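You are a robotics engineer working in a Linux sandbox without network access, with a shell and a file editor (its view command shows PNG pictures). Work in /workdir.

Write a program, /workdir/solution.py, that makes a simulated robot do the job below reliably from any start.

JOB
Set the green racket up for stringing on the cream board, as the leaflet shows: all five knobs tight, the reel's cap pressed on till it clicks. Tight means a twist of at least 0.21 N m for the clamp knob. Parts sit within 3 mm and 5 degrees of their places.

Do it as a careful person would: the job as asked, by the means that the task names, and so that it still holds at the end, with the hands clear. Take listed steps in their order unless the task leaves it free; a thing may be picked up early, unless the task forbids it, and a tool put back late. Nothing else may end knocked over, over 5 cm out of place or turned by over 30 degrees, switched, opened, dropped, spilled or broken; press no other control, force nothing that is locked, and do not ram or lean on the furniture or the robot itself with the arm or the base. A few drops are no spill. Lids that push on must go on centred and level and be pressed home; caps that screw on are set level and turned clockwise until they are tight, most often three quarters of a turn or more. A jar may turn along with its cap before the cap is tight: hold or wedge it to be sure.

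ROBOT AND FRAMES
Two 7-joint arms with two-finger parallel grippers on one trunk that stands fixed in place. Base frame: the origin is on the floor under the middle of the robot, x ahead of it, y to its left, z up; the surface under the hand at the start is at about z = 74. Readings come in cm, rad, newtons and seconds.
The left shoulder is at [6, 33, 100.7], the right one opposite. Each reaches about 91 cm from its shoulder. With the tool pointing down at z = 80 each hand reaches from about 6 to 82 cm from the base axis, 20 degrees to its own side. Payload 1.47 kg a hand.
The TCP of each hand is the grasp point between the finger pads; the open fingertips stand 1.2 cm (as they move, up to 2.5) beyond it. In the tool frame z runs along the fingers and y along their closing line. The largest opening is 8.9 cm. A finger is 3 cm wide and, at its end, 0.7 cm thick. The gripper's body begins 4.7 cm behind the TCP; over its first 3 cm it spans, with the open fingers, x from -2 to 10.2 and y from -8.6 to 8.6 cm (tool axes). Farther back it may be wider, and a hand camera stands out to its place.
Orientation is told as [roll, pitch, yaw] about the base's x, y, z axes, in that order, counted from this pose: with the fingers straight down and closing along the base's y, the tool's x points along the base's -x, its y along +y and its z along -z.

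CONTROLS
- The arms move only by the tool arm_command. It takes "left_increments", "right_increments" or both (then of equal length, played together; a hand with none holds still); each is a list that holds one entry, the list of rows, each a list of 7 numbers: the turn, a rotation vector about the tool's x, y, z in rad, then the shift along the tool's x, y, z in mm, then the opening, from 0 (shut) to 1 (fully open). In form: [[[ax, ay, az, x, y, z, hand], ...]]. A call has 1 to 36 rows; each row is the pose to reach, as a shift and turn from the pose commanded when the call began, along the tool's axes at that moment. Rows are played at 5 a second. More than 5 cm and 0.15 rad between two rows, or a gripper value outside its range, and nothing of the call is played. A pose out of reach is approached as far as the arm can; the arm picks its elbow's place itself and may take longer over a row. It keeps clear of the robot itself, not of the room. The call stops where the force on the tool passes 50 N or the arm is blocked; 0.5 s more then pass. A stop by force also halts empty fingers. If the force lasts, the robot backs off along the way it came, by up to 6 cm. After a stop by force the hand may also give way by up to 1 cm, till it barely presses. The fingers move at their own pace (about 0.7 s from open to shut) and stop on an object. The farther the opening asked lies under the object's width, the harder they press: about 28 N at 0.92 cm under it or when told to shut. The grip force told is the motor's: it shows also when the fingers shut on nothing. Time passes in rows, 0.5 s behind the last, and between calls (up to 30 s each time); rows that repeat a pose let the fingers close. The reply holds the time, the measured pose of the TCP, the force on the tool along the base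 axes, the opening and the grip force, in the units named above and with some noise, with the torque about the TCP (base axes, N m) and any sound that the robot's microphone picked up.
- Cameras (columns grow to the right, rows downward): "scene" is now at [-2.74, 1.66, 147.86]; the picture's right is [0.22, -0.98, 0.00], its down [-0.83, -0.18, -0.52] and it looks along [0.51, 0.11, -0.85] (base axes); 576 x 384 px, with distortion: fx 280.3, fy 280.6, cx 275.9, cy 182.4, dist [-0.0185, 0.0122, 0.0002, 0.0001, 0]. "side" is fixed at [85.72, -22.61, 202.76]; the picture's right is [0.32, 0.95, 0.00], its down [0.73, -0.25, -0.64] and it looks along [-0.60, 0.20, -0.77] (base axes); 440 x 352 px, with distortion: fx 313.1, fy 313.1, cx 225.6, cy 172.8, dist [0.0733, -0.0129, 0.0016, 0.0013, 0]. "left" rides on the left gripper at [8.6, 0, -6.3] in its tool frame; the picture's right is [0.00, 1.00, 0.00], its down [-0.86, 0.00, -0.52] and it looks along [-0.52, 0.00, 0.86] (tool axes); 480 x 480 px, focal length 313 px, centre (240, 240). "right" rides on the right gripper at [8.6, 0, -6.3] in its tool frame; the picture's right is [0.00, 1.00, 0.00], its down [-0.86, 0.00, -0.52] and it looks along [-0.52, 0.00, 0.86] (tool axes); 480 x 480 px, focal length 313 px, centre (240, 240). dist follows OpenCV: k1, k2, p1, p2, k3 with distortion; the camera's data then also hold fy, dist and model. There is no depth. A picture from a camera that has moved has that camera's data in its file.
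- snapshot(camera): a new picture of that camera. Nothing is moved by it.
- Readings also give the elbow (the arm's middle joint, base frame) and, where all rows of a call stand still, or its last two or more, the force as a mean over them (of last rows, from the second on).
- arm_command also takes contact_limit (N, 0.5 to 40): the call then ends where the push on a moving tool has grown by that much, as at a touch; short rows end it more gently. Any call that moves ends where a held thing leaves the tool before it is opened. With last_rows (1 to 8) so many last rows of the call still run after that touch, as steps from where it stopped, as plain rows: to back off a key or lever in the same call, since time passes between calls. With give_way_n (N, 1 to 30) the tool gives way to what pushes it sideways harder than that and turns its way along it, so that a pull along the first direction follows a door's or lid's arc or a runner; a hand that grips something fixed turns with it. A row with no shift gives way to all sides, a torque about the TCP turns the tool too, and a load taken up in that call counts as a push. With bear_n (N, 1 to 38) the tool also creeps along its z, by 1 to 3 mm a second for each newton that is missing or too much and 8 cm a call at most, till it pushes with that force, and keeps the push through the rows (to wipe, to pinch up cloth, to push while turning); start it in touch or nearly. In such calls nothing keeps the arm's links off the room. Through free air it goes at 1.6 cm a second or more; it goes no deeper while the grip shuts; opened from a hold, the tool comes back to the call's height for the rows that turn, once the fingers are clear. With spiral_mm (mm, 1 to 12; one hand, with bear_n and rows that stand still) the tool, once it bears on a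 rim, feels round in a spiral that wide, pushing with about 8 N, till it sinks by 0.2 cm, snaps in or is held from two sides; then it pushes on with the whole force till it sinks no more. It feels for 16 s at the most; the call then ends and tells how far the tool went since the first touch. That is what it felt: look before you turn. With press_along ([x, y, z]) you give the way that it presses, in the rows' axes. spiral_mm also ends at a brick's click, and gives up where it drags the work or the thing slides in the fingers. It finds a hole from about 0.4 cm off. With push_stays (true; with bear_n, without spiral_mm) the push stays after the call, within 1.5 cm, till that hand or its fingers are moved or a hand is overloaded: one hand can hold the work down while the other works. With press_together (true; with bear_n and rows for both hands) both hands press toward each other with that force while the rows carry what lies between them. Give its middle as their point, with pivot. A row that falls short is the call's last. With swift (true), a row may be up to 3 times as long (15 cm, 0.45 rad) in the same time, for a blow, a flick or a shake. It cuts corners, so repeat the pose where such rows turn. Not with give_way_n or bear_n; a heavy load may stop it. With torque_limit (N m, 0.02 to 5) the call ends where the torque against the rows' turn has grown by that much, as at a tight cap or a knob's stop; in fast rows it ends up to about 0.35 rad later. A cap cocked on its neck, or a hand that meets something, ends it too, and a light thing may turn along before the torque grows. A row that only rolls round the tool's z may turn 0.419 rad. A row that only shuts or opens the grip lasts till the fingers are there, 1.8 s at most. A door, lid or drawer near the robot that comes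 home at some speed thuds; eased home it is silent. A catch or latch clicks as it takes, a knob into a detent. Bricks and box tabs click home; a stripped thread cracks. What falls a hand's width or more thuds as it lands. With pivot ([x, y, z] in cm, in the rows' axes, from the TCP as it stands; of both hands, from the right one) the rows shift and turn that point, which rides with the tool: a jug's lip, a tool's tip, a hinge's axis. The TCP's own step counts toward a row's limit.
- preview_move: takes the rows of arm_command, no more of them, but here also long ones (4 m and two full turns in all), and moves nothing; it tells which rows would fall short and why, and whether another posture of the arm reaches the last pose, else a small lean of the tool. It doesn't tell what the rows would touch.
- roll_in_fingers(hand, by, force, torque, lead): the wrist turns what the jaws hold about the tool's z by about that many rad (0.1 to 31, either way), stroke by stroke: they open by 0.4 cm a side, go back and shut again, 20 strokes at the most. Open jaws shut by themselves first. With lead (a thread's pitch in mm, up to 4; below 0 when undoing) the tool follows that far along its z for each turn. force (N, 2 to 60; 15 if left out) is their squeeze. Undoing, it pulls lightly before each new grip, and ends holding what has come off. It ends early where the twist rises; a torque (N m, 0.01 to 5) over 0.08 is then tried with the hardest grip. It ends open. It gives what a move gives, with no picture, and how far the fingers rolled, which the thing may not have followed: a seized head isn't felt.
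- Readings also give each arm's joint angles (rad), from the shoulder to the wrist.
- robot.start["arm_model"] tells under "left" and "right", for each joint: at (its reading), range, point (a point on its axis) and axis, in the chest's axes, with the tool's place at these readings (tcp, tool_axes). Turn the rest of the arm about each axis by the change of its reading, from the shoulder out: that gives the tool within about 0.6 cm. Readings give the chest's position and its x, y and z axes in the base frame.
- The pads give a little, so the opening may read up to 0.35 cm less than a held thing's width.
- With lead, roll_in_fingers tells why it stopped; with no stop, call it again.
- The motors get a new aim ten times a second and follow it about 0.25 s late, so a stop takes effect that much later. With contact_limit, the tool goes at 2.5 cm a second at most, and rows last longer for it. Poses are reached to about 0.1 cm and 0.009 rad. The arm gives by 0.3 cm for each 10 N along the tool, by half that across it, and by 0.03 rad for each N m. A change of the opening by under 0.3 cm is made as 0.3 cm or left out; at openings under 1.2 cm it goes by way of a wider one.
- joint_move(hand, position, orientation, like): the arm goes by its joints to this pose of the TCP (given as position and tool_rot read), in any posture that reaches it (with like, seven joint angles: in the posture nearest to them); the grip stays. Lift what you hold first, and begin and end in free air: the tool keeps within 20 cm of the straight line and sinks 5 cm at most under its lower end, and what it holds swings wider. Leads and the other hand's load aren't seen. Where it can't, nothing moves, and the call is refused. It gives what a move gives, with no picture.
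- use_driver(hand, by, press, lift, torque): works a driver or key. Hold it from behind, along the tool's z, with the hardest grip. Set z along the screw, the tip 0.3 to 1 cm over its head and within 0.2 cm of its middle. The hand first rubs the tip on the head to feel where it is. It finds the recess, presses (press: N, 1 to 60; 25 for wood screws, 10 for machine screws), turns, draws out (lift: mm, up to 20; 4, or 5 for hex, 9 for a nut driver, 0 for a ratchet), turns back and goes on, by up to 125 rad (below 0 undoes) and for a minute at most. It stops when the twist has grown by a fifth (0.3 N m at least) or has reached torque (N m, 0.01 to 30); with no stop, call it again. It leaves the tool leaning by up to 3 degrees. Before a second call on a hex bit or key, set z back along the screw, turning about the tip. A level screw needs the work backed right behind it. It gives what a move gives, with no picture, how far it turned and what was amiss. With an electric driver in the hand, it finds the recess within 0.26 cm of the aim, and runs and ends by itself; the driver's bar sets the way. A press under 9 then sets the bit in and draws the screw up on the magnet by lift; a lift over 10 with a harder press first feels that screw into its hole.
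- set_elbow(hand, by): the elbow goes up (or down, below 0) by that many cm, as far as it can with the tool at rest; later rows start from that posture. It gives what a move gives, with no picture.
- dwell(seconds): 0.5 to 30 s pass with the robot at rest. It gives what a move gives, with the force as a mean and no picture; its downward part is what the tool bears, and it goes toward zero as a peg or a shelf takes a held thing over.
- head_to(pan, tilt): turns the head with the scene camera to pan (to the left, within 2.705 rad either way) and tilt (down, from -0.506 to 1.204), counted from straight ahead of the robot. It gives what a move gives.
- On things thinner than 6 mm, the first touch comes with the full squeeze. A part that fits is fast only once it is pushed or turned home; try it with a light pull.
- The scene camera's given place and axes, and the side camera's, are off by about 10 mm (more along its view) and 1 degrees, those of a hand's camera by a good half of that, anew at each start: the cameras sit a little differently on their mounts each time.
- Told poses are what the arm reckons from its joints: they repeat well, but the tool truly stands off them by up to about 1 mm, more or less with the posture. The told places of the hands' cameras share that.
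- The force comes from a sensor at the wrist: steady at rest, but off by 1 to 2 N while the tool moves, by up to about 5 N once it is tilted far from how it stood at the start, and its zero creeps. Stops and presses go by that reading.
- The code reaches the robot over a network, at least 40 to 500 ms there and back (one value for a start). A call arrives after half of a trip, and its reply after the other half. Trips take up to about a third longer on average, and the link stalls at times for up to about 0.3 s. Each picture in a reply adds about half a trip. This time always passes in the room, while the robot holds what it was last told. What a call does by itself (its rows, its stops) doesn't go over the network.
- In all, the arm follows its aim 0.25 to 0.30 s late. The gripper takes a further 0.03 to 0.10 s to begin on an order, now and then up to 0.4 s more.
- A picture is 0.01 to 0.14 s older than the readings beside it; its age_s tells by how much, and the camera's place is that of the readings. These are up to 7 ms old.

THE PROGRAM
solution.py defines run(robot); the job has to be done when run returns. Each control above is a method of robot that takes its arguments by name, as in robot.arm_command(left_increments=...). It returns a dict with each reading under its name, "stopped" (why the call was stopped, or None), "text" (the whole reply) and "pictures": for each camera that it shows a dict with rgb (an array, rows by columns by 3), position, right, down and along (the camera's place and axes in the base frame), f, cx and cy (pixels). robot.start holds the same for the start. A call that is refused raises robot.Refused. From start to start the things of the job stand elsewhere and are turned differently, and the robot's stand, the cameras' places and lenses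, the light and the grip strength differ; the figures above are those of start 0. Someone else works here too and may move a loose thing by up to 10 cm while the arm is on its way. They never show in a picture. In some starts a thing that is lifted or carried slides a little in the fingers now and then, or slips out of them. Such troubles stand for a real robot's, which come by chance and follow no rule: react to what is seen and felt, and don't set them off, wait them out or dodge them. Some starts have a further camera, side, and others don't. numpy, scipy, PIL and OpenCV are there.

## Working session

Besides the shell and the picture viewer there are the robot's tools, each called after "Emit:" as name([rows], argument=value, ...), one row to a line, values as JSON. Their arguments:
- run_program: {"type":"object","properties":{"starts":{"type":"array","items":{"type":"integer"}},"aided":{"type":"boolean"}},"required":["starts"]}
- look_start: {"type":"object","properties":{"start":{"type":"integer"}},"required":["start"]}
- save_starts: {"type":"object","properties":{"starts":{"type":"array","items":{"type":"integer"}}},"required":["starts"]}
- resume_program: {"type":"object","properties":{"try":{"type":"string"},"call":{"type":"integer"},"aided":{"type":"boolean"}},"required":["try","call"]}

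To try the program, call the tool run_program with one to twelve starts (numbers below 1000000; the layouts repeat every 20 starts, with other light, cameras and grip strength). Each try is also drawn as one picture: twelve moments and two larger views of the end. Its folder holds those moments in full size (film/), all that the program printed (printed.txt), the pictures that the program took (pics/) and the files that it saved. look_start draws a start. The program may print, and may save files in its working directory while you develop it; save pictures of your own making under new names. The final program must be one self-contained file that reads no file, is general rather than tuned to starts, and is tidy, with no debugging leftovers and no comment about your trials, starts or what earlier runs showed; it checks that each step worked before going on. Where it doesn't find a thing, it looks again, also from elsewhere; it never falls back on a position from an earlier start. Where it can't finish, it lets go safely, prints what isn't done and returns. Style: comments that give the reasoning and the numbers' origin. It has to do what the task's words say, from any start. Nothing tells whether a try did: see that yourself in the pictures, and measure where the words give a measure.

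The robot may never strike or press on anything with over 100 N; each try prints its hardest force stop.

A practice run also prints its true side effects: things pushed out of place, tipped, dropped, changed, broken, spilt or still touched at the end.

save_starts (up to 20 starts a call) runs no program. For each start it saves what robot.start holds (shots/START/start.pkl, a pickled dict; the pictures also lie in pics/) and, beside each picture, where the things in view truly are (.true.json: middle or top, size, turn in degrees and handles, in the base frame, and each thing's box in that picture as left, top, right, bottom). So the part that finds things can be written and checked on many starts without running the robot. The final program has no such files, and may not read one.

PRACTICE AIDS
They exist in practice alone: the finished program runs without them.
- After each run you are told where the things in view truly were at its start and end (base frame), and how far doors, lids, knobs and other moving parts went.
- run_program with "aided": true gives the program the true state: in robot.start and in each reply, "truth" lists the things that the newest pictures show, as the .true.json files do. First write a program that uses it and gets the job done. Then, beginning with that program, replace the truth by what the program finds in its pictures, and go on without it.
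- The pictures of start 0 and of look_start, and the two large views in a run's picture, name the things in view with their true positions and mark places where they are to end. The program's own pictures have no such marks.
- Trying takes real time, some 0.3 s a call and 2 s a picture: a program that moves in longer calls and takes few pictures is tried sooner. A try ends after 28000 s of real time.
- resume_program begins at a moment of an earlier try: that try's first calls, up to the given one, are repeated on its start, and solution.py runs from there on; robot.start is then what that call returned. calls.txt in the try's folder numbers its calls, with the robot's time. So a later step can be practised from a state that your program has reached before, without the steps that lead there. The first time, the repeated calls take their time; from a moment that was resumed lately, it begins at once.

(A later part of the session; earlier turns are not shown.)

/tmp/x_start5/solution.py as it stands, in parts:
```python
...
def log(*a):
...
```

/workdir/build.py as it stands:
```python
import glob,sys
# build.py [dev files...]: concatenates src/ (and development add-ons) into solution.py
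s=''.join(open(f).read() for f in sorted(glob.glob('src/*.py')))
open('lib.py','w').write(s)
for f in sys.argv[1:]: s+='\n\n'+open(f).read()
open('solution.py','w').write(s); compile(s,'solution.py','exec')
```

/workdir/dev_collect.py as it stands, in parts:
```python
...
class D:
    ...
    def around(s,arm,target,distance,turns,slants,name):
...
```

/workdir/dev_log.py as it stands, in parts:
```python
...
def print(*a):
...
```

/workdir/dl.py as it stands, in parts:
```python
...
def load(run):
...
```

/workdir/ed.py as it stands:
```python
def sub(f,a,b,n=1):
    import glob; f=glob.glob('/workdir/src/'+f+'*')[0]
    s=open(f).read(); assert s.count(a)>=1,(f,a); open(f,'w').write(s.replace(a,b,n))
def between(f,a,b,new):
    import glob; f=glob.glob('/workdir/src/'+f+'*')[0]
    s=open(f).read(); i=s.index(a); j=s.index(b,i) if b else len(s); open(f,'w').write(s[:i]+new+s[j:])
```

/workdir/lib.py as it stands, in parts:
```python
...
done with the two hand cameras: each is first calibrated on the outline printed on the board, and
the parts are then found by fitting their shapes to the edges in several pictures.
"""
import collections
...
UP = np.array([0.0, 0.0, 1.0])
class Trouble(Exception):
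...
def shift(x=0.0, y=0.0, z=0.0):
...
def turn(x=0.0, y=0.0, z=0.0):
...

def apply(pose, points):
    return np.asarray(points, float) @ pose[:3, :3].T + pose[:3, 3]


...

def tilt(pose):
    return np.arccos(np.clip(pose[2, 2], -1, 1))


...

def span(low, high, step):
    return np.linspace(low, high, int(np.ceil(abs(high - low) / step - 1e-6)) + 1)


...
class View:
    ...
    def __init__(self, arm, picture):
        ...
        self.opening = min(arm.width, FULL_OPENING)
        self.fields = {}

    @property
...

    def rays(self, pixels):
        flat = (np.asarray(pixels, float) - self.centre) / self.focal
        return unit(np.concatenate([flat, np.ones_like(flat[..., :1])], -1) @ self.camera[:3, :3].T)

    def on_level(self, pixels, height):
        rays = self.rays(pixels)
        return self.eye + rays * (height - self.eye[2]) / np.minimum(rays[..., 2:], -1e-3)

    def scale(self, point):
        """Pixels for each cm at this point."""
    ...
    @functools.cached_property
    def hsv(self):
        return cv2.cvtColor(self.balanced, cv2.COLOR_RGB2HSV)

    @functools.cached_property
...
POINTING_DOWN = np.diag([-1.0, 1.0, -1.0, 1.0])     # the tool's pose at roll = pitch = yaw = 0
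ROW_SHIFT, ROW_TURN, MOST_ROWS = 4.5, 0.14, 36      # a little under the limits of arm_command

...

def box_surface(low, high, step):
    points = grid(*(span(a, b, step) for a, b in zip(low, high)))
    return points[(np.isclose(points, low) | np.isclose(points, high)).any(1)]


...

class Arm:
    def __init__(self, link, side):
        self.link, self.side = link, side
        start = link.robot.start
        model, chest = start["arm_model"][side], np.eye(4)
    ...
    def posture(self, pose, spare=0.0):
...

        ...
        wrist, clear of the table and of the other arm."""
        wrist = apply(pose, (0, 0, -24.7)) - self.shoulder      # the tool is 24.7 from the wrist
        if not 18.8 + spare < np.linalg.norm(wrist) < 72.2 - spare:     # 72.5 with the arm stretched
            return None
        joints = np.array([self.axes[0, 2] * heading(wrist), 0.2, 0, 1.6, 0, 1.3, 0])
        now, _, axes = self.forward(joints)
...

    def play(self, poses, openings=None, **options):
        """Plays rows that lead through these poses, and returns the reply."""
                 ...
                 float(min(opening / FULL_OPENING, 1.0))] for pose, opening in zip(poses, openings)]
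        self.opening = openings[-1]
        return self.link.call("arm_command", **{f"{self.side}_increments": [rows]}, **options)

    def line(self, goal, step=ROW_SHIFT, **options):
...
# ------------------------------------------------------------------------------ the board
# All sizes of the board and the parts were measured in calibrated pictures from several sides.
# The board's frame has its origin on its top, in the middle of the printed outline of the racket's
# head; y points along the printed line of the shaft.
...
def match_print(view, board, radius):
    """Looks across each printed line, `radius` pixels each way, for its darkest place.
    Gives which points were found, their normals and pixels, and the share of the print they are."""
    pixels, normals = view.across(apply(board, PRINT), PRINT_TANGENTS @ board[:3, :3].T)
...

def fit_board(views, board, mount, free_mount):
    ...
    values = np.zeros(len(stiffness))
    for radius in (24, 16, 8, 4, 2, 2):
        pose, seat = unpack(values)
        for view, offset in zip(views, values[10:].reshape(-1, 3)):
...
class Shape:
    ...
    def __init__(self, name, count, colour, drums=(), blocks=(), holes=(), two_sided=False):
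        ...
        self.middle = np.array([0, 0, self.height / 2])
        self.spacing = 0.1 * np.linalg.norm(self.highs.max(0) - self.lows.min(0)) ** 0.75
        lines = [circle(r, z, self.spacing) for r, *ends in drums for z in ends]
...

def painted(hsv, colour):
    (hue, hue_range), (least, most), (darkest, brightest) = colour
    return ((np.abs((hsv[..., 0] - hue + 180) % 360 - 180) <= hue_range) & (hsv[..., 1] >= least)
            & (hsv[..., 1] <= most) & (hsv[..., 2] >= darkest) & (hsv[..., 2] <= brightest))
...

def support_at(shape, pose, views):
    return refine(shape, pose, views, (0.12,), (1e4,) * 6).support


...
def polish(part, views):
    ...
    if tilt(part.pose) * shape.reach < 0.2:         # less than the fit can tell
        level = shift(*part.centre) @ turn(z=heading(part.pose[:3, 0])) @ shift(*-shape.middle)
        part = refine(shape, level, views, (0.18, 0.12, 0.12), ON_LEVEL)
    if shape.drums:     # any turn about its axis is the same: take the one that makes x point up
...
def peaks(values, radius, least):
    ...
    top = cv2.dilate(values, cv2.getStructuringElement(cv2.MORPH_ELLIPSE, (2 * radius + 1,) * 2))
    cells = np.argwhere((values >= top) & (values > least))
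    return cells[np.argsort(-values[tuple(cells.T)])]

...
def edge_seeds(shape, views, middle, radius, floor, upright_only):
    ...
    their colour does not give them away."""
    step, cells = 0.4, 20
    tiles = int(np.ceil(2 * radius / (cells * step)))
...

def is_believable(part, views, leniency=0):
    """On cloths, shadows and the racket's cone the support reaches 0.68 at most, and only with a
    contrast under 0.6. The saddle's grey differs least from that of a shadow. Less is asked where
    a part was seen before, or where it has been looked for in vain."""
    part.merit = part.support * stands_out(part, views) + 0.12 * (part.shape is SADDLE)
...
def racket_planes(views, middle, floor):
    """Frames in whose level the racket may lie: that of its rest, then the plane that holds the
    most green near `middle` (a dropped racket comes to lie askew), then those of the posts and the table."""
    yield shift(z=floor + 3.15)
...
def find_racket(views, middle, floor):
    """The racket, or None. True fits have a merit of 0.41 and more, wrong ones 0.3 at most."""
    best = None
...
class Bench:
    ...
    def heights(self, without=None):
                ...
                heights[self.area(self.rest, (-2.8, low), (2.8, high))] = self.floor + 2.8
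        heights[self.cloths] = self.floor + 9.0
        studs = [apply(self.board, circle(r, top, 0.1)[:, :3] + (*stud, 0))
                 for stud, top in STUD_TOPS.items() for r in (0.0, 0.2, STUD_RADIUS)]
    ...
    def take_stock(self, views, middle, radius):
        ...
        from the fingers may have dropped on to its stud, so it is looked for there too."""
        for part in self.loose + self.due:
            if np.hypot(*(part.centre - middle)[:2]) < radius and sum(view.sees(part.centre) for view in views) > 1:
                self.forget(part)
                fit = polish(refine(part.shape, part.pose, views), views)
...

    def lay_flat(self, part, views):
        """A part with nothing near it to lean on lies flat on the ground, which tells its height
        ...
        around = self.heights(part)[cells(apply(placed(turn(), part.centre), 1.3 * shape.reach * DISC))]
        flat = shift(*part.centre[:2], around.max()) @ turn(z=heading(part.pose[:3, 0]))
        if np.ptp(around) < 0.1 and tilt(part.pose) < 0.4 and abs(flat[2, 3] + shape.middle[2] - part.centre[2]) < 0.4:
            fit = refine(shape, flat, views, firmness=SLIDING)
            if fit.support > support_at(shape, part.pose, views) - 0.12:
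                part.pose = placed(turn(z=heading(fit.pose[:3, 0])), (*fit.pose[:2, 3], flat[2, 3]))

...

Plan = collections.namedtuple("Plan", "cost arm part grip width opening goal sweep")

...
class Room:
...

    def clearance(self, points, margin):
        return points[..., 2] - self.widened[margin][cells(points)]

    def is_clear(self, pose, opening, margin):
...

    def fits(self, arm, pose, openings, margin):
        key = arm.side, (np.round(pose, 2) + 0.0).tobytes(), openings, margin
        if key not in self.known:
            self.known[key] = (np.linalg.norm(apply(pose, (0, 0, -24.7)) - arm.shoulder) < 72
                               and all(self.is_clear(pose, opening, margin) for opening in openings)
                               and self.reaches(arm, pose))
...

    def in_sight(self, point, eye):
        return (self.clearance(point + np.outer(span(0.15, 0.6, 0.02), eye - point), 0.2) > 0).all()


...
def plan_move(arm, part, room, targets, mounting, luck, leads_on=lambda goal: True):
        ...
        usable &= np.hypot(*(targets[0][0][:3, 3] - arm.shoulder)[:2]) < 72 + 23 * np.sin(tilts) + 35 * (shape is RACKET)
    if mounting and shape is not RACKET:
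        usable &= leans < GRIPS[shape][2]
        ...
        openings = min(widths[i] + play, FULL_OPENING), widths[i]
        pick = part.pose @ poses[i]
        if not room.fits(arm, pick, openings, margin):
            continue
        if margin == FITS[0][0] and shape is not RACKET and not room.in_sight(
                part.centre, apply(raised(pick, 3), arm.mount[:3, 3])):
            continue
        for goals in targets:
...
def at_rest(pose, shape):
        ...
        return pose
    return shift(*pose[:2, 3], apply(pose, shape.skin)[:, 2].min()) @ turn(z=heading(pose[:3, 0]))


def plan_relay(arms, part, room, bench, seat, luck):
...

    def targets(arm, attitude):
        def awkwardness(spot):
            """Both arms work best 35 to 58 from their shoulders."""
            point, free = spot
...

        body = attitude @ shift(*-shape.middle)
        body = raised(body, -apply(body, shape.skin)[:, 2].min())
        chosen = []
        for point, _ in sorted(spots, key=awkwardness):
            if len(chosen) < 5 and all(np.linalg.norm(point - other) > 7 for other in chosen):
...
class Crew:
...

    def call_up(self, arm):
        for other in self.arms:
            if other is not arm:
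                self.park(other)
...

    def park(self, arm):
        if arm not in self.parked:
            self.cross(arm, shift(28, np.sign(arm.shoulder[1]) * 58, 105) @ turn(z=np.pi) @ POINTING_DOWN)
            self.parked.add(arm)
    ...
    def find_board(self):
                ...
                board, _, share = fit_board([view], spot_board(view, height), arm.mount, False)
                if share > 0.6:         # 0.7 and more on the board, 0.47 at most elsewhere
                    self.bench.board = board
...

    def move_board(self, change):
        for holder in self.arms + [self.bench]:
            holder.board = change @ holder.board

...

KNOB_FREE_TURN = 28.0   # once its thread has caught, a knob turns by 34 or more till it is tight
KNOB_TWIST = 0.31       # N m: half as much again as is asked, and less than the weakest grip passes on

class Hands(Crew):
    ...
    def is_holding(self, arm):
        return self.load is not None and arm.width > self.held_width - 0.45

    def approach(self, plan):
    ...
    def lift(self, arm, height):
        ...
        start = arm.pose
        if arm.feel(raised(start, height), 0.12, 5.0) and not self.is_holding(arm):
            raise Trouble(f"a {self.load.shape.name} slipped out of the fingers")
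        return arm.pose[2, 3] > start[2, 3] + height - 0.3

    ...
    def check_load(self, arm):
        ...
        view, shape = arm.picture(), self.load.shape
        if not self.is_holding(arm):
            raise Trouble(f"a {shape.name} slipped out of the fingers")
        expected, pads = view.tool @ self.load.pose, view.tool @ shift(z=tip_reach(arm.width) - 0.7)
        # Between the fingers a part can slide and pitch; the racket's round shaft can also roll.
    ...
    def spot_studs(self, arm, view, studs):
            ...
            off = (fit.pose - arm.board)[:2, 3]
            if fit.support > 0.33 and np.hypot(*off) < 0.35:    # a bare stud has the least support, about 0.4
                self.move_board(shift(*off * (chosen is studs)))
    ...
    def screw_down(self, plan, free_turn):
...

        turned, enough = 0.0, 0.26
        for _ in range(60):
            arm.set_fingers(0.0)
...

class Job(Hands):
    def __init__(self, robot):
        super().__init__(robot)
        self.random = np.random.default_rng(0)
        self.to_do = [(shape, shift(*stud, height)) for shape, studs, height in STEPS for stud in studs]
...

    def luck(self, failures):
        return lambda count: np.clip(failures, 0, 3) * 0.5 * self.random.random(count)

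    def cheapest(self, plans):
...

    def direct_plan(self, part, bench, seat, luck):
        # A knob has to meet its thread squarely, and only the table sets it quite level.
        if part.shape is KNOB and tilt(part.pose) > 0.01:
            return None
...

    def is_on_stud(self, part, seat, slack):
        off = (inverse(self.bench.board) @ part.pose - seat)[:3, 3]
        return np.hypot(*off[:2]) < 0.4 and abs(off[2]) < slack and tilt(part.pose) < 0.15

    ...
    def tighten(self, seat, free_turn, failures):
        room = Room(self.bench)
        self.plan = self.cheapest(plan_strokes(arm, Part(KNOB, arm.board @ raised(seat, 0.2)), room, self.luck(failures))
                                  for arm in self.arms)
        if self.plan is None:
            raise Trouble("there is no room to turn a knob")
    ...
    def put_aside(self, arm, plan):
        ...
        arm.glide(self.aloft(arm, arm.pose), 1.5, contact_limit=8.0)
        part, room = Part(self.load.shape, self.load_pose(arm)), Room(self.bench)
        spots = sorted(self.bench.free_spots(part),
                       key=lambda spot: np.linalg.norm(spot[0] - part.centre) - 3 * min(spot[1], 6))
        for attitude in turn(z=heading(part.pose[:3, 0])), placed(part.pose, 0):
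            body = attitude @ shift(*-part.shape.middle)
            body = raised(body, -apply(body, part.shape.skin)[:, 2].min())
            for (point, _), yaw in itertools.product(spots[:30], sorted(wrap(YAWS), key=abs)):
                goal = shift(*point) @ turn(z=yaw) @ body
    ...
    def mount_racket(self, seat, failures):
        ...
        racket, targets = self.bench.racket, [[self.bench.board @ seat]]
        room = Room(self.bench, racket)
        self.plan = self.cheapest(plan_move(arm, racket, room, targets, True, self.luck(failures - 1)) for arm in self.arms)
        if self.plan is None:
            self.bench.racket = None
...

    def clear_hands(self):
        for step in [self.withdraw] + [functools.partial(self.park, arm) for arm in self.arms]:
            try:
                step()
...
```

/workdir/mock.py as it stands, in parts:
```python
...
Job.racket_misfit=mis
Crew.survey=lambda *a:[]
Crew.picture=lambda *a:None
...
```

```bash
cd /workdir; awk 'length>110{print FILENAME":"FNR": "$0}' src/*.py | sed 's/^src.//;s/_[a-z]*.py//'
```

```text
20:130:                 return joints if inside.all() and joints[3] > 0.55 + margin and joints[5] > 0.2 + margin else None
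20:185:         return self.play([self.pose] * rows, bear_n=force, press_along=(-self.pose[2, :3]).tolist(), **options)
20:197:         return self.link.call("arm_command", **{f"{self.side}_increments": [rows]}, **options)["stopped"] is not None
40:93:         head = [head_outline(angles, grow) + (0, 0, 0.47 if grow > -0.5 else 0.15)      # the frame, the strings
40:95:         self.skin = np.vstack(head + [circle(np.interp(y, (34.6, 35, 39), (0.36, 0.5, 1.25)), y, 0.1)[:, (0, 2, 1)]
40:118:         return tuple(map(np.concatenate, zip(*(part.shape.edges(pose @ part.pose, eye) for part in self.parts))))
40:143: REEL = Shape("reel", 1, ((50, 9), (0.35, 1), (0.4, 9)), drums=[(2.9, 0, 0.3), (2.4, 0.3, 2.7), (2.9, 2.7, 3.0)],
40:145: RING = Shape("ring", 1, GREEN, drums=[(1.355, 0, 0.87)], holes=[(0, 0, 0.43), (0, 0.87, 0.43)], two_sided=True)
40:154:     return Shape("stud", 0, PALE, drums=[(STUD_RADIUS, 0, length - 0.1), (STUD_RADIUS - 0.1, length - 0.1, length)])
45:36:     clear = strength ** 2 / (strength ** 2 + FAINT_EDGE ** 2) * middle ** 2 / (middle ** 2 + 2 * lengthwise ** 2 + 1e-6)
45:210:     poses = [turn()] if upright_only else [turn(z=yaw) @ turn(y=np.pi / 2) for yaw in np.arange(12) * np.pi / 6]
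45:215:         found, tile = found.reshape(cells, cells, -1), np.s_[i * cells:(i + 1) * cells, j * cells:(j + 1) * cells]
45:218:         places[tile][better] = (centre + offsets).reshape(cells, cells, -1, 3)[better, found.argmax(2)[better]]
45:256:             yield shift(*centre) @ turn(*unit(np.cross(UP, normal)) * np.arccos(normal[2])) @ shift(*-centre[:2])
50:132:             if np.hypot(*(part.centre - middle)[:2]) < radius and sum(view.sees(part.centre) for view in views) > 1:
50:136:                 if is_believable(fit, views, self.missed[part.shape] + is_unmoved) and not self.is_taken(fit.centre):
50:162:         if np.ptp(around) < 0.1 and tilt(part.pose) < 0.4 and abs(flat[2, 3] + shape.middle[2] - part.centre[2]) < 0.4:
50:169:         return any(np.linalg.norm(part.skin - point, axis=1).min() < 0.3 or np.linalg.norm(part.centre - point) < 1.0
60:110:     tilts = np.arccos(np.clip([-(pose @ poses)[:, 2, 2] for pose in (part.pose, targets[0][0])], -1, 1)).max(0)
60:111:     usable = (tilts < MOST_TILT) & (np.linalg.norm((part.pose @ poses @ (0, 0, -24.7, 1))[:, :3] - arm.shoulder, axis=1) < 72)
60:113:         usable &= np.hypot(*(targets[0][0][:3, 3] - arm.shoulder)[:2]) < 72 + 23 * np.sin(tilts) + 35 * (shape is RACKET)
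60:151:             plans.append(Plan(costs[i] + extra, arm, Part(KNOB, goals[start]), poses[i], widths[i], openings[0],
60:158:     return [pose] if shape is RACKET else [pose @ turn(z=yaw) for yaw in (YAWS[::12] if shape.blocks else YAWS)]
60:196:                 known[key] = any(plan_move(arm, there, later, [turned_about(seat, shape)], True, luck) for arm in arms)
60:207:     sides = [turn(y=-np.pi / 2)] + [turn(y=np.pi / 2), turn(x=np.pi / 2), turn(x=-np.pi / 2)] * bool(shape.blocks)
70:79:             return room.clearance(passed, 0.2).min() > 0.5 and passed[..., 2].min() > room.floor + TRAVEL_HEIGHT - 2.5
70:83:         for bend, shares, lift in itertools.product((0, 0.3, 0.6, 1.0), ([0.5], [0.2, 0.8], [0, 1]), (0.08, 0.2, 0.4)):
70:86:             stops = [np.clip(start + share * (end - start) + aside, *(arm.limits + (0.1, -0.1)).T) for share in shares]
70:158:             fit = max((refine(self.bench.landmarks(STUD_TOPS), guess, views, FROM_AFAR, SLIDING) for guess in guesses),
80:80:         if part.shape is RACKET:    # little more than the shaft is in sight, which says least about its length
80:101:         fit = max((refine(shape, pads @ turn(y=pitch) @ inverse(pads) @ expected, [view], FROM_AFAR, firmness, pads)
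80:121:         return Room(self.bench).fits(arm, raised(goal, 0.25) @ inverse(self.load.pose), (arm.width + 0.5,), 0.0)
80:231:             met = arm.spin(-min(plan.sweep, free if fast else 3.4), 0.4 if fast else 0.13 if free > 1.5 else 0.1,
80:250:             total += (arm.reading("torque") + np.cross((arm.pose[:3, 3] - axis) / 100, arm.reading("ft_force")))[2]
90:177:             self.plan, is_direct = self.choose(shape, seat, self.luck(failures), failures in (3, 6) and not moves)
90:206:         self.plan = self.cheapest(plan_strokes(arm, Part(KNOB, arm.board @ raised(seat, 0.2)), room, self.luck(failures))
90:214:         for lean, arm in itertools.product((0, 0.1, -0.1, 0.2, -0.2), sorted(self.arms, key=self.parked.__contains__)):
90:229:                 arm.feel(raised(arm.pose, self.bench.floor - apply(arm.pose, self.outline(arm))[:, 2].min()), 0.4, 4.0)
90:236:         """Puts the load down on the nearest free spot: upright if the hand can, else the way up that it is."""
90:249:                 if tilt(tool @ POINTING_DOWN) < MOST_TILT and room.fits(arm, tool, (plan.opening, plan.width), 0.2):
90:272:         self.plan = self.cheapest(plan_move(arm, racket, room, targets, True, self.luck(failures - 1)) for arm in self.arms)
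90:309:                 racket = max((refine(RACKET, pose, views, FROM_AFAR) for pose in (self.bench.racket.pose, arm.board @ seat)),
90:354:         print(f"Stopped, since {trouble}. Not done:", ", ".join(f"{count} x {name}" for name, count in left.items()))
```

```bash
cd /workdir; export OMP_NUM_THREADS=1; cp lib.py lib_before.py; cp -r src src_before; cat > e11.py <<'E'
from ed import *
# ---- 10
sub('10','''the parts are then found by fitting their shapes to the edges in several pictures.
"""''','''the parts are then found by fitting their shapes to the edges in several pictures. Grips are chosen
on a height map of the table. A step that goes wrong raises Trouble; the hand is then freed, the
part is looked for again, and the step is repeated.
"""''')
sub('10','''def apply(pose, points):
''','''def apply(pose, points):
    """Points given in the frame of this pose, in the frame that the pose is given in."""
''')
sub('10','''def tilt(pose):
''','''def tilt(pose):
    """The angle between the pose's z and the vertical."""
''')
sub('10','''def span(low, high, step):
''','''def span(low, high, step):
    """Even values from low to high, both included, at most `step` apart."""
''')
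sub('10','''def tilt(pose):''','''def levelled(pose, point):
    """The pose with the same yaw, but level and at another place."""
    return placed(turn(z=heading(pose[:3, 0])), point)


def tilt(pose):''')
# ---- 15
sub('15','''    def rays(self, pixels):
        flat = (np.asarray(pixels, float) - self.centre) / self.focal
        return unit(np.concatenate([flat, np.ones_like(flat[..., :1])], -1) @ self.camera[:3, :3].T)

    def on_level(self, pixels, height):
        rays = self.rays(pixels)
        return self.eye + rays * (height - self.eye[2]) / np.minimum(rays[..., 2:], -1e-3)

''','')
sub('15','''    def hsv(self):
''','''    def hsv(self):
        """Hue in degrees; saturation; and brightness, which is 1 for the table."""
''')
sub('15','''        self.fields = {}
''','''        self.fields = {}        # the edge fields made so far
''')
# ---- 20
sub('20','''ROW_SHIFT, ROW_TURN,''','''TOOL_LENGTH, LONGEST_REACH = 24.7, 72.2     # wrist to TCP; shoulder to wrist, 72.5 with the arm stretched
ROW_SHIFT, ROW_TURN,''')
sub('20','''        wrist = apply(pose, (0, 0, -24.7)) - self.shoulder      # the tool is 24.7 from the wrist
        if not 18.8 + spare < np.linalg.norm(wrist) < 72.2 - spare:     # 72.5 with the arm stretched
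            return None
''','''        wrist = apply(pose, (0, 0, -TOOL_LENGTH)) - self.shoulder
        if not 18.8 + spare < np.linalg.norm(wrist) < LONGEST_REACH - spare:    # 18.8: the elbow's limit
            return None
        # Damped least squares from a bent arm that points at the wrist; a rad counts as 20 cm.
''')
sub('20','''                return joints if inside.all() and joints[3] > 0.55 + margin and joints[5] > 0.2 + margin else None
''','''                is_bent = joints[3] > 0.55 + margin and joints[5] > 0.2 + margin
                return joints if inside.all() and is_bent else None
''')
sub('20','''class Arm:
''','''class Arm:
    """One arm: its readings, its kinematics, and its moves towards poses in the base frame."""

''')
sub('20','''    def play(self, poses''','''    def wrist_distance(self, poses):
        """How far the wrist is from the shoulder at a pose of the tool, or at each of several."""
        return np.linalg.norm((poses @ (0, 0, -TOOL_LENGTH, 1))[..., :3] - self.shoulder, axis=-1)

    def command(self, rows, **options):
        return self.link.call("arm_command", **{f"{self.side}_increments": [rows]}, **options)

    def play(self, poses''')
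sub('20','''        self.opening = openings[-1]
        return self.link.call("arm_command", **{f"{self.side}_increments": [rows]}, **options)
''','''        self.opening = openings[-1]
        return self.command(rows, **options)
''')
sub('20','''        return self.play([self.pose] * rows, bear_n=force, press_along=(-self.pose[2, :3]).tolist(), **options)
''','''        down = -self.pose[2, :3]        # in the tool's axes
        return self.play([self.pose] * rows, bear_n=force, press_along=down.tolist(), **options)
''')
sub('20','''        return self.link.call("arm_command", **{f"{self.side}_increments": [rows]}, **options)["stopped"] is not None
''','''        return self.command(rows, **options)["stopped"] is not None
''')
sub('20','''def box_surface(low, high, step):
''','''def box_surface(low, high, step):
    """Points on the faces of a box."""
''')
# ---- 30
sub('30','''# All sizes of the board and the parts were measured in calibrated pictures from several sides.
''','''# The sizes of the board and the parts are those of the kit, as measured in calibrated pictures.
''')
sub('30','''    Gives which points were found, their normals and pixels, and the share of the print they are."""''','''    Gives which points were found, and their normals and pixels."""''')
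sub('30','''    for radius in (24, 16, 8, 4, 2, 2):
''','''    for radius in 24, 16, 8, 4, 2, 2:       # in pixels: from the error of the told mount down to a line's width
''' if 0 else '''    for radius in 24, 16, 8, 4, 2, 2:       # pixels: from the error of the told mount to a line's width
''')
# ---- 40
sub('40','''        head = [head_outline(angles, grow) + (0, 0, 0.47 if grow > -0.5 else 0.15)      # the frame, the strings
                for grow in span(-10.3, 0.35, 0.2)]
        self.skin = np.vstack(head + [circle(np.interp(y, (34.6, 35, 39), (0.36, 0.5, 1.25)), y, 0.1)[:, (0, 2, 1)]
                                      for y in span(12, self.length, 0.2)])
''','''        # Of the head only the top is needed: that of the frame, and the strings within it.
        head = [head_outline(angles, grow) + (0, 0, 0.47 if grow > -0.5 else 0.15)
                for grow in span(-10.3, 0.35, 0.2)]
        stem = [circle(np.interp(y, (34.6, 35, 39), (0.36, 0.5, 1.25)), y, 0.1)[:, (0, 2, 1)]
                for y in span(12, self.length, 0.2)]
        self.skin = np.vstack(head + stem)
''')
sub('40','''        return tuple(map(np.concatenate, zip(*(part.shape.edges(pose @ part.pose, eye) for part in self.parts))))
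''','''        edges = [part.shape.edges(pose @ part.pose, eye) for part in self.parts]
        return tuple(map(np.concatenate, zip(*edges)))
''')
sub('40','''def painted(hsv, colour):
''','''def painted(hsv, colour):
    """Which of these pixels have the colour."""
''')
sub('40','''REEL = Shape("reel", 1, ((50, 9), (0.35, 1), (0.4, 9)), drums=[(2.9, 0, 0.3), (2.4, 0.3, 2.7), (2.9, 2.7, 3.0)],
''','''REEL = Shape("reel", 1, ((50, 9), (0.35, 1), (0.4, 9)),
             drums=[(2.9, 0, 0.3), (2.4, 0.3, 2.7), (2.9, 2.7, 3.0)],
''')
sub('40','''RING = Shape("ring", 1, GREEN, drums=[(1.355, 0, 0.87)], holes=[(0, 0, 0.43), (0, 0.87, 0.43)], two_sided=True)
''','''RING = Shape("ring", 1, GREEN, drums=[(1.355, 0, 0.87)],
             holes=[(0, 0, 0.43), (0, 0.87, 0.43)], two_sided=True)
''')
sub('40','''    return Shape("stud", 0, PALE, drums=[(STUD_RADIUS, 0, length - 0.1), (STUD_RADIUS - 0.1, length - 0.1, length)])
''','''    drums = [(STUD_RADIUS, 0, length - 0.1), (STUD_RADIUS - 0.1, length - 0.1, length)]
    return Shape("stud", 0, PALE, drums)
''')
sub('40','''        self.spacing = 0.1 *''','''        # A large part needs fewer points for each cm of its edges than a small one.
        self.spacing = 0.1 *''')
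# ---- 45
sub('45','''    clear = strength ** 2 / (strength ** 2 + FAINT_EDGE ** 2) * middle ** 2 / (middle ** 2 + 2 * lengthwise ** 2 + 1e-6)
''','''    # A clear edge is strong, runs the expected way, and is the crest of the change across it.
    clear = strength ** 2 / (strength ** 2 + FAINT_EDGE ** 2)
    clear *= middle ** 2 / (middle ** 2 + 2 * lengthwise ** 2 + 1e-6)
''')
sub('45','''def support_at(shape, pose, views):
''','''def support_at(shape, pose, views):
    """The shape's support at this very pose."""
''')
sub('45','''        level = shift(*part.centre) @ turn(z=heading(part.pose[:3, 0])) @ shift(*-shape.middle)
        part = refine(shape, level, views''','''        upright = levelled(part.pose, part.centre - shape.middle)
        part = refine(shape, upright, views''')
sub('45','''    cells = np.argwhere((values >= top) & (values > least))
    return cells[np.argsort(-values[tuple(cells.T)])]''','''    found = np.argwhere((values >= top) & (values > least))
    return found[np.argsort(-values[tuple(found.T)])]''')
between('45','''    step, cells = 0.4, 20''','''def is_believable''','''    step, size = 0.4, 20        # within a tile of 8 cm a part looks much the same everywhere
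    tiles = int(np.ceil(2 * radius / (size * step)))
    ticks = step * (np.arange(size) - (size - 1) / 2)
    offsets = grid(ticks, ticks, [0, 0.4, 0.8, BOARD_THICKNESS])    # on the table, a tray or the board
    scores = np.zeros((tiles * size, tiles * size), np.float32)
    places = np.zeros(scores.shape + (3,))
    lying = [turn(z=yaw) @ turn(y=np.pi / 2) for yaw in np.arange(12) * np.pi / 6]
    for (i, j), attitude in itertools.product(np.ndindex(tiles, tiles), [turn()] if upright_only else lying):
        centre = np.r_[middle[:2] + size * step * (np.array([i, j]) - (tiles - 1) / 2),
                       floor - ((shape.skin - shape.middle) @ attitude[2, :3]).min()]
        found = edge_scores(shape, shift(*centre) @ attitude @ shift(*-shape.middle), offsets, views, step)
        found, points = found.reshape(size, size, -1), (centre + offsets).reshape(size, size, -1, 3)
        tile = np.s_[i * size:(i + 1) * size, j * size:(j + 1) * size]
        better = found.max(2) > scores[tile]
        scores[tile][better] = found.max(2)[better]
        places[tile][better] = points[better, found.argmax(2)[better]]
    return [places[i, j] for i, j in peaks(scores, 5, 0.15)]


''')
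sub('45','''    """On cloths, shadows and the racket's cone the support reaches 0.68 at most, and only with a
    contrast under 0.6. The saddle's grey differs least from that of a shadow. Less is asked where
    a part was seen before, or where it has been looked for in vain."""''','''    """Cloths, shadows and the racket's cone can match two thirds of a part's edges, but then not its
    colour as well. The saddle's grey stands out least from a shadow, which is made up for. Less is
    asked where a part was seen before, or where it has been looked for in vain."""''')
sub('45','''            yield shift(*centre) @ turn(*unit(np.cross(UP, normal)) * np.arccos(normal[2])) @ shift(*-centre[:2])
''','''            lean = turn(*unit(np.cross(UP, normal)) * np.arccos(normal[2]))
            yield shift(*centre) @ lean @ shift(*-centre[:2])
''')
sub('45','''    """Frames in whose level the racket may lie: that of its rest, then the plane that holds the
    most green near `middle` (a dropped racket comes to lie askew), then those of the posts and the table."""''','''    """Planes in which the racket may lie, as frames: the level of its rest, the plane that holds the
    most green near `middle` (a dropped racket lies askew), and the levels of the posts and the table."""''')
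sub('45','''    """The racket, or None. True fits have a merit of 0.41 and more, wrong ones 0.3 at most."""''','''    """The racket, or None. A true fit finds two thirds or more of both its edges and its green;
    one in a wrong plane, about half of each at best."""''')
# ---- 50
sub('50','''        for part in self.loose + self.due:
            if np.hypot(*(part.centre - middle)[:2]) < radius and sum(view.sees(part.centre) for view in views) > 1:
''','''        def is_in_view(part):
            return sum(view.sees(part.centre) for view in views) > 1

        for part in self.loose + self.due:
            if np.hypot(*(part.centre - middle)[:2]) < radius and is_in_view(part):
''')
between('50','''                if is_believable(fit, views, self.missed''','''    def lay_flat''','''                leniency = self.missed[part.shape] + is_unmoved
                if is_believable(fit, views, leniency) and not self.is_taken(fit.centre):
                    self.loose.append(fit)
        for shape in SHAPES:
            self.add_missing(shape, views, middle, radius)
        for part in filter(is_in_view, self.loose):
            self.lay_flat(part, views)

    def add_missing(self, shape, views, middle, radius):
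        """Searches the pictures for the parts of this shape that are not known beyond doubt. The
        kit has only so many of each: of any more, the least sure are dropped."""
        for upright_only in (True, False) if shape is POST else (False,):
            wanted = self.spare(shape) - sum(part.merit > 0.55 for part in self.lying(shape))
            if wanted <= 0:
                return
            seeds = (edge_seeds(shape, views, middle, radius, self.floor, upright_only) if shape is POST
                     else colour_seeds(shape, views, middle, radius, self.floor))
            for seed in [seed for seed in seeds if not self.is_taken(seed)][:wanted + 4]:
                part = search(shape, seed, views, self.floor)
                if (is_believable(part, views, self.missed[shape]) and not self.is_taken(part.centre)
                        and self.is_borne(part)):
                    self.loose.append(part)
            for part in sorted(self.lying(shape), key=lambda part: -part.merit)[self.spare(shape):]:
                self.loose.remove(part)

''')
sub('50','''        flat = shift(*part.centre[:2], around.max()) @ turn(z=heading(part.pose[:3, 0]))
        if np.ptp(around) < 0.1 and tilt(part.pose) < 0.4 and abs(flat[2, 3] + shape.middle[2] - part.centre[2]) < 0.4:
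''','''        flat = levelled(part.pose, (*part.centre[:2], around.max()))
        is_near = tilt(part.pose) < 0.4 and abs(flat[2, 3] + shape.middle[2] - part.centre[2]) < 0.4
        if np.ptp(around) < 0.1 and is_near:
''')
sub('50','''placed(turn(z=heading(fit.pose[:3, 0])), (*fit.pose[:2, 3], flat[2, 3]))''','''levelled(fit.pose, (*fit.pose[:2, 3], flat[2, 3]))''')
sub('50','''        return any(np.linalg.norm(part.skin - point, axis=1).min() < 0.3 or np.linalg.norm(part.centre - point) < 1.0
                   for part in self.standing())''','''        return any(np.linalg.norm(part.skin - point, axis=1).min() < 0.3
                   or np.linalg.norm(part.centre - point) < 1.0 for part in self.standing())''')
sub('50','''        heights[self.cloths] = self.floor + 9.0
''','''        heights[self.cloths] = self.floor + 9.0         # crumpled, they stand up to about 8
''')
# ---- 60
sub('60','''(np.linalg.norm(apply(pose, (0, 0, -24.7)) - arm.shoulder) < 72
''','''(arm.wrist_distance(pose) < LONGEST_REACH
''')
sub('60','''    def fits(self, arm, pose, openings, margin):
''','''    def fits(self, arm, pose, openings, margin):
        """Whether the arm gets to the pose, and the hand is clear there at each of these openings."""
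''')
sub('60','''    def in_sight(self, point, eye):
''','''    def in_sight(self, point, eye):
        """Whether nothing stands between the point and the eye."""
''')
sub('60','''    def clearance(self, points, margin):
''','''    def clearance(self, points, margin):
        """How high each point is over all that stands within `margin` of it."""
''')
between('60','''    tilts = np.arccos(np.clip([-(pose''','''    if mounting and shape is not RACKET:''','''    picks, target = part.pose @ poses, targets[0][0]
    tilts = np.arccos(np.clip(-np.maximum(picks[:, 2, 2], (target @ poses)[:, 2, 2]), -1, 1))
    usable = (tilts < MOST_TILT) & (arm.wrist_distance(picks) < LONGEST_REACH)
    if mounting:    # spares the search where the seat is out of reach however the tool is turned
        farthest = LONGEST_REACH + TOOL_LENGTH * np.sin(tilts) + np.hypot(*poses[:, :2, 3].T)
        usable &= np.hypot(*(target[:3, 3] - arm.shoulder)[:2]) < farthest
''')
sub('60','''        pick = part.pose @ poses[i]
        if not room.fits(arm, pick, openings, margin):
            continue
        if margin == FITS[0][0] and shape is not RACKET and not room.in_sight(
                part.centre, apply(raised(pick, 3), arm.mount[:3, 3])):
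''','''        if not room.fits(arm, picks[i], openings, margin):
            continue
        # Only a grip from which the camera sees the part counts as roomy.
        if margin == FITS[0][0] and shape is not RACKET and not room.in_sight(
                part.centre, apply(raised(picks[i], 3), arm.mount[:3, 3])):
''')
sub('60','''            plans.append(Plan(costs[i] + extra, arm, Part(KNOB, goals[start]), poses[i], widths[i], openings[0],
                              goals[start], stroke(length)))''','''            plans.append(Plan(costs[i] + extra, arm, Part(KNOB, goals[start]), poses[i], widths[i],
                              openings[0], goals[start], stroke(length)))''')
sub('60','''    return [pose] if shape is RACKET else [pose @ turn(z=yaw) for yaw in (YAWS[::12] if shape.blocks else YAWS)]''','''    return [pose @ turn(z=yaw) for yaw in (YAWS[::12] if shape.blocks else YAWS)]''')
sub('60','''    return shift(*pose[:2, 3], apply(pose, shape.skin)[:, 2].min()) @ turn(z=heading(pose[:3, 0]))
''','''    return levelled(pose, (*pose[:2, 3], apply(pose, shape.skin)[:, 2].min()))


def grounded(shape, attitude):
    """The pose in this attitude at which the shape has its middle over the origin and touches z = 0."""
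    body = attitude @ shift(*-shape.middle)
    return raised(body, -apply(body, shape.skin)[:, 2].min())
''')
sub('60','''        body = attitude @ shift(*-shape.middle)
        body = raised(body, -apply(body, shape.skin)[:, 2].min())
        chosen = []
''','''        body, chosen = grounded(shape, attitude), []
''')
sub('60','''                known[key] = any(plan_move(arm, there, later, [turned_about(seat, shape)], True, luck) for arm in arms)
''','''                seats = [turned_about(seat, shape)]
                known[key] = any(plan_move(arm, there, later, seats, True, luck) for arm in arms)
''')
sub('60','''    sides = [turn(y=-np.pi / 2)] + [turn(y=np.pi / 2), turn(x=np.pi / 2), turn(x=-np.pi / 2)] * bool(shape.blocks)
''','''    sides = [turn(y=-np.pi / 2)]
    if shape.blocks:
        sides += [turn(y=np.pi / 2), turn(x=np.pi / 2), turn(x=-np.pi / 2)]
''')
sub('60','''Plan = collections''','''# `grip` is the tool's pose in the part's frame; `sweep` is how far the hand can turn at the goal.
Plan = collections''')
sub('60','''    def targets(arm, attitude):
''','''    def targets(arm, attitude):
        """The five handiest spots that lie well apart, each with all yaws of the attitude."""
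''')
# ---- 70
sub('70','''            return room.clearance(passed, 0.2).min() > 0.5 and passed[..., 2].min() > room.floor + TRAVEL_HEIGHT - 2.5
''','''            sag = room.floor + TRAVEL_HEIGHT - passed[..., 2].min()
            return sag < 2.5 and room.clearance(passed, 0.2).min() > 0.5
''')
sub('70','''        for bend, shares, lift in itertools.product((0, 0.3, 0.6, 1.0), ([0.5], [0.2, 0.8], [0, 1]), (0.08, 0.2, 0.4)):
''','''        low, high = (arm.limits + (0.1, -0.1)).T
        for bend, shares, lift in itertools.product((0, 0.3, 0.6, 1.0), ([0.5], [0.2, 0.8], [0, 1]),
                                                    (0.08, 0.2, 0.4)):
''')
sub('70','''aside, *(arm.limits + (0.1, -0.1)).T) for share''','''aside, low, high) for share''')
sub('70','''            fit = max((refine(self.bench.landmarks(STUD_TOPS), guess, views, FROM_AFAR, SLIDING) for guess in guesses),
                      key=lambda fit: fit.support)
            if fit.support > 0.35:
                self.move_board(placed(turn(z=heading(fit.pose[:3, 0])), (*fit.pose[:2, 3], arm.board[2, 3]))
                                @ inverse(arm.board))
''','''            fit = best_fit(self.bench.landmarks(STUD_TOPS), guesses, views, SLIDING)
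            if fit.support > 0.35:
                self.move_board(levelled(fit.pose, (*fit.pose[:2, 3], arm.board[2, 3])) @ inverse(arm.board))
''')
sub('45','''def support_at(''','''def best_fit(shape, guesses, views, firmness=FREE, frame=None):
    """The best of the fits that start from these rough poses."""
    fits = [refine(shape, guess, views, FROM_AFAR, firmness, frame) for guess in guesses]
    return max(fits, key=lambda fit: fit.support)


def support_at(''')
sub('70','''                if share > 0.6:         # 0.7 and more on the board, 0.47 at most elsewhere''','''                if share > 0.6:         # stray lines match less than half of the print''')
sub('70','''    def call_up(self, arm):
''','''    def call_up(self, arm):
        """Makes this the working arm."""
''')
sub('70','''    def park(self, arm):
''','''    def park(self, arm):
        """Takes the hand out to the side of its shoulder, 30 over the table."""
''')
sub('70','''    def move_board(self, change):
''','''    def move_board(self, change):
        """Moves the board alike in everyone's reckoning."""
''')
# ---- 80
sub('80','''KNOB_FREE_TURN = 28.0   # once its thread has caught, a knob turns by 34 or more till it is tight
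''','''KNOB_FREE_TURN = 28.0   # 0.7 of M8 thread (pitch 0.125) is 35 rad: so much of that is sure to be free
''')
sub('80','''        if part.shape is RACKET:    # little more than the shaft is in sight, which says least about its length
''','''        if part.shape is RACKET:    # mainly the shaft is in sight, which tells little along its length
''')
sub('80','''        fit = max((refine(shape, pads @ turn(y=pitch) @ inverse(pads) @ expected, [view], FROM_AFAR, firmness, pads)
                   for pitch in (0, 0.1, -0.1, 0.2, -0.2)), key=lambda fit: fit.support)
''','''        guesses = [pads @ turn(y=pitch) @ inverse(pads) @ expected for pitch in (0, 0.1, -0.1, 0.2, -0.2)]
        fit = best_fit(shape, guesses, [view], firmness, pads)
''')
sub('80','''        return Room(self.bench).fits(arm, raised(goal, 0.25) @ inverse(self.load.pose), (arm.width + 0.5,), 0.0)
''','''        tool = raised(goal, 0.25) @ inverse(self.load.pose)
        return Room(self.bench).fits(arm, tool, (arm.width + 0.5,), 0.0)
''')
sub('80','''            met = arm.spin(-min(plan.sweep, free if fast else 3.4), 0.4 if fast else 0.13 if free > 1.5 else 0.1,
                           axis, torque_limit=0.15)
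''','''            step = 0.4 if fast else 0.13 if free > 1.5 else 0.1
            met = arm.spin(-min(plan.sweep, free if fast else 34 * 0.1), step, axis, torque_limit=0.15)
''' if 0 else '''            angle = min(plan.sweep, free if fast else 3.4)      # 3.4 is what one call of slow rows holds
            step = 0.4 if fast else 0.13 if free > 1.5 else 0.1
            met = arm.spin(-angle, step, axis, torque_limit=0.15)
''')
sub('80','''            total += (arm.reading("torque") + np.cross((arm.pose[:3, 3] - axis) / 100, arm.reading("ft_force")))[2]
''','''            lever = (arm.pose[:3, 3] - axis) / 100      # in m
            total += (arm.reading("torque") + np.cross(lever, arm.reading("ft_force")))[2]
''')
sub('80','''        turned, enough = 0.0, 0.26
''','''        turned, enough = 0.0, 0.26      # N m: the 0.21 asked for, and more than the readings' error
''')
sub('80','''        return self.load is not None and arm.width > self.held_width - 0.45
''','''        """The pads give up to 0.35, and the thinnest load, the racket's shaft, is 0.72 wide."""
        return self.load is not None and arm.width > self.held_width - 0.45

    def check_grip(self, arm):
        if not self.is_holding(arm):
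            raise Trouble(f"a {self.load.shape.name} slipped out of the fingers")
''')
sub('80','''        if arm.feel(raised(start, height), 0.12, 5.0) and not self.is_holding(arm):
            raise Trouble(f"a {self.load.shape.name} slipped out of the fingers")
''','''        if arm.feel(raised(start, height), 0.12, 5.0):
            self.check_grip(arm)
''')
sub('80','''        if not self.is_holding(arm):
            raise Trouble(f"a {shape.name} slipped out of the fingers")
''','''        self.check_grip(arm)
''',2)
sub('80','''            if not self.is_holding(arm):
                raise Trouble(f"a {self.load.shape.name} slipped out of the fingers")
            if height() < 0.3:''','''            self.check_grip(arm)
            if height() < 0.3:''')
sub('80','''            if not self.is_holding(arm):
                raise Trouble("a knob slipped out of the fingers")
''','''            self.check_grip(arm)
''')
sub('80','''# a bare stud has the least support, about 0.4''','''# a bare stud shows only faintly''')
# ---- 90
sub('90','''    def luck(self, failures):
''','''    def luck(self, failures):
        """Random costs that grow with the failures, so that a step is not repeated in the same way."""
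''')
sub('90','''            self.plan, is_direct = self.choose(shape, seat, self.luck(failures), failures in (3, 6) and not moves)
''','''            by_relay = failures in (3, 6) and not moves
            self.plan, is_direct = self.choose(shape, seat, self.luck(failures), by_relay)
''')
sub('90','''        room = Room(self.bench)
        self.plan = self.cheapest(plan_strokes(arm, Part(KNOB, arm.board @ raised(seat, 0.2)), room, self.luck(failures))
                                  for arm in self.arms)
''','''        """Screws the knob down, gripping it a little above its seat."""
        room, luck = Room(self.bench), self.luck(failures)
        self.plan = self.cheapest(plan_strokes(arm, Part(KNOB, arm.board @ raised(seat, 0.2)), room, luck)
                                  for arm in self.arms)
''')
sub('90','''        room = Room(self.bench)
        for lean, arm in itertools.product((0, 0.1, -0.1, 0.2, -0.2), sorted(self.arms, key=self.parked.__contains__)):
''','''        """Presses the cap home from the most upright pose that there is room for."""
        room, arms = Room(self.bench), sorted(self.arms, key=lambda arm: arm in self.parked)
        for lean, arm in itertools.product((0, 0.1, -0.1, 0.2, -0.2), arms):
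''')
sub('90','''                arm.feel(raised(arm.pose, self.bench.floor - apply(arm.pose, self.outline(arm))[:, 2].min()), 0.4, 4.0)
''','''                lowest = apply(arm.pose, self.outline(arm))[:, 2].min()
                arm.feel(raised(arm.pose, self.bench.floor - lowest), 0.4, 4.0)
''')
sub('90','''        """Puts the load down on the nearest free spot: upright if the hand can, else the way up that it is."""''','''        """Puts the load down on the nearest free spot: upright if the hand can, else as it hangs."""''')
sub('90','''        for attitude in turn(z=heading(part.pose[:3, 0])), placed(part.pose, 0):
            body = attitude @ shift(*-part.shape.middle)
            body = raised(body, -apply(body, part.shape.skin)[:, 2].min())
''','''        for attitude in levelled(part.pose, 0), placed(part.pose, 0):
            body = grounded(part.shape, attitude)
''')
sub('90','''                if tilt(tool @ POINTING_DOWN) < MOST_TILT and room.fits(arm, tool, (plan.opening, plan.width), 0.2):
''','''                if tilt(tool @ POINTING_DOWN) < MOST_TILT and room.fits(arm, tool, openings, 0.2):
''')
sub('90','''        part, room = Part(self.load.shape, self.load_pose(arm)), Room(self.bench)
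''','''        part, room = Part(self.load.shape, self.load_pose(arm)), Room(self.bench)
        openings = plan.opening, plan.width
''')
sub('90','''        room = Room(self.bench, racket)
        self.plan = self.cheapest(plan_move(arm, racket, room, targets, True, self.luck(failures - 1)) for arm in self.arms)
''','''        room, luck = Room(self.bench, racket), self.luck(failures - 1)
        self.plan = self.cheapest(plan_move(arm, racket, room, targets, True, luck) for arm in self.arms)
''')
sub('90','''                racket = max((refine(RACKET, pose, views, FROM_AFAR) for pose in (self.bench.racket.pose, arm.board @ seat)),
                             key=lambda fit: fit.support)
''','''                racket = best_fit(RACKET, (self.bench.racket.pose, arm.board @ seat), views)
''')
sub('90','''        print(f"Stopped, since {trouble}. Not done:", ", ".join(f"{count} x {name}" for name, count in left.items()))
    job.clear_hands()''','''        listed = ", ".join(f"{count} x {name}" for name, count in left.items())
        print(f"Stopped, since {trouble}. Not done: {listed}.")
    finally:
        job.clear_hands()''')
sub('90','''class Job(Hands):
''','''class Job(Hands):
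    """Works through the leaflet, and gets over mishaps."""

''')
sub('90','''    def direct_plan(self, part, bench, seat, luck):
''','''    def direct_plan(self, part, bench, seat, luck):
        """The best move that takes the part straight to the seat, or None."""
''')
sub('90','''    def is_on_stud(self, part, seat, slack):
''','''    def is_on_stud(self, part, seat, slack):
        """Whether the part stands on the seat's stud, within `slack` of the seat's height."""
''')
sub('90','''    def clear_hands(self):
''','''    def clear_hands(self):
        """Leaves both hands empty and well away from the work."""
''')
E
python3 e11.py && python3 build.py; awk 'length>110{print FILENAME":"FNR": "$0}' src/*.py; grep -n "slipped out" src/*; cat >> dl.py <<'E'
def _rays(self,pixels):
    flat=(np.asarray(pixels,float)-self.centre)/self.focal; return unit(np.concatenate([flat,np.ones_like(flat[...,:1])],-1)@self.camera[:3,:3].T)
View.on_level=lambda s,p,h:s.eye+_rays(s,p)*(h-s.eye[2])/np.minimum(_rays(s,p)[...,2:],-1e-3)
E
cat > r5.py <<'E'
import sys,importlib,pickle,re,numpy as np,cv2
L=importlib.import_module(sys.argv[1]); np.set_printoptions(precision=3,suppress=True)
for run in '022_start207','020_start115':
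    D=pickle.load(open(f'runs/{run}/bench.pkl','rb')); b=L.Bench(D['board'],[np.array([6,33,100.7]),np.array([6,-33,100.7])])
    for l,look in zip([l for l in open(f'runs/{run}/log.txt') if ' survey ' in l][:2],L.LOOKOUTS):
        vs=[]
        for n in eval(re.search(r'\] (\[[\d, ]+\])',l).group(1)):
            d=pickle.load(open(f'runs/{run}/v{n:03d}.pkl','rb')); v=L.View.__new__(L.View); v.rgb=cv2.imdecode(d['jpg'],1); v.focal=313.4; v.centre=np.array([239.5,239.5]); v.tool=d['tool']; v.camera=v.tool@d['mount']; v.opening=d['opening']; v.fields={}; vs.append(v)
        m=L.apply(b.board,(*look,-1.1)); b.map_ground(vs); b.take_stock(vs,m,24)
    for p in b.loose: print(p.shape.name,p.centre.round(2),round(L.tilt(p.pose),2),round(p.merit,2))
E
python3 r5.py lib > o1.txt & python3 r5.py lib_before > o2.txt; wait; wc -l o1.txt; diff o1.txt o2.txt && echo same
```

```text
src/80_handling.py:26:            raise Trouble(f"a {self.load.shape.name} slipped out of the fingers")
36 o1.txt
24c24
< cap [51.52 64.31 74.84] 1.57 0.58
---
> cap [51.52 64.31 74.84] 1.57 0.59
```

```bash
cd /workdir; export OMP_NUM_THREADS=1; sed -i 's/^Crew.survey=lambda \*a:\[\]/Crew.survey=lambda *a:[]/' mock.py; (timeout 560 python3 mock.py 4 1 5 7 8 0 > o1.txt 2>&1 & timeout 560 python3 mock.py 11 14 15 17 18 19 > o2.txt 2>&1; wait); cut -c1-330 o1.txt o2.txt
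```

```text
Traceback (most recent call last):
  File "/workdir/mock.py", line 80, in <module>
    try: j.work(); j.plan=None
         ~~~~~~^^
  File "/workdir/lib.py", line 2268, in work
    self.persist(functools.partial(self.mount_racket, seat), 8, self.recover_racket)
    ~~~~~~~~~~~~^^^^^^^^^^^^^^^^^^^^^^^^^^^^^^^^^^^^^^^^^^^^^^^^^^^^^^^^^^^^^^^^^^^^
  File "/workdir/lib.py", line 1958, in persist
    return step(failures)
  File "/workdir/lib.py", line 2219, in mount_racket
    if np.abs(misfit).max() > 0.4 or abs(misfit[:, 1].mean()) > min(0.22 + 0.02 * failures, 0.3):
                                         ~~~~~~^^^^^^
TypeError: 'int' object is not subscriptable
Traceback (most recent call last):
  File "/workdir/mock.py", line 80, in <module>
    try: j.work(); j.plan=None
         ~~~~~~^^
  File "/workdir/lib.py", line 2268, in work
    self.persist(functools.partial(self.mount_racket, seat), 8, self.recover_racket)
    ~~~~~~~~~~~~^^^^^^^^^^^^^^^^^^^^^^^^^^^^^^^^^^^^^^^^^^^^^^^^^^^^^^^^^^^^^^^^^^^^
  File "/workdir/lib.py", line 1958, in persist
    return step(failures)
  File "/workdir/lib.py", line 2219, in mount_racket
    if np.abs(misfit).max() > 0.4 or abs(misfit[:, 1].mean()) > min(0.22 + 0.02 * failures, 0.3):
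                                         ~~~~~~^^^^^^
TypeError: 'int' object is not subscriptable
```

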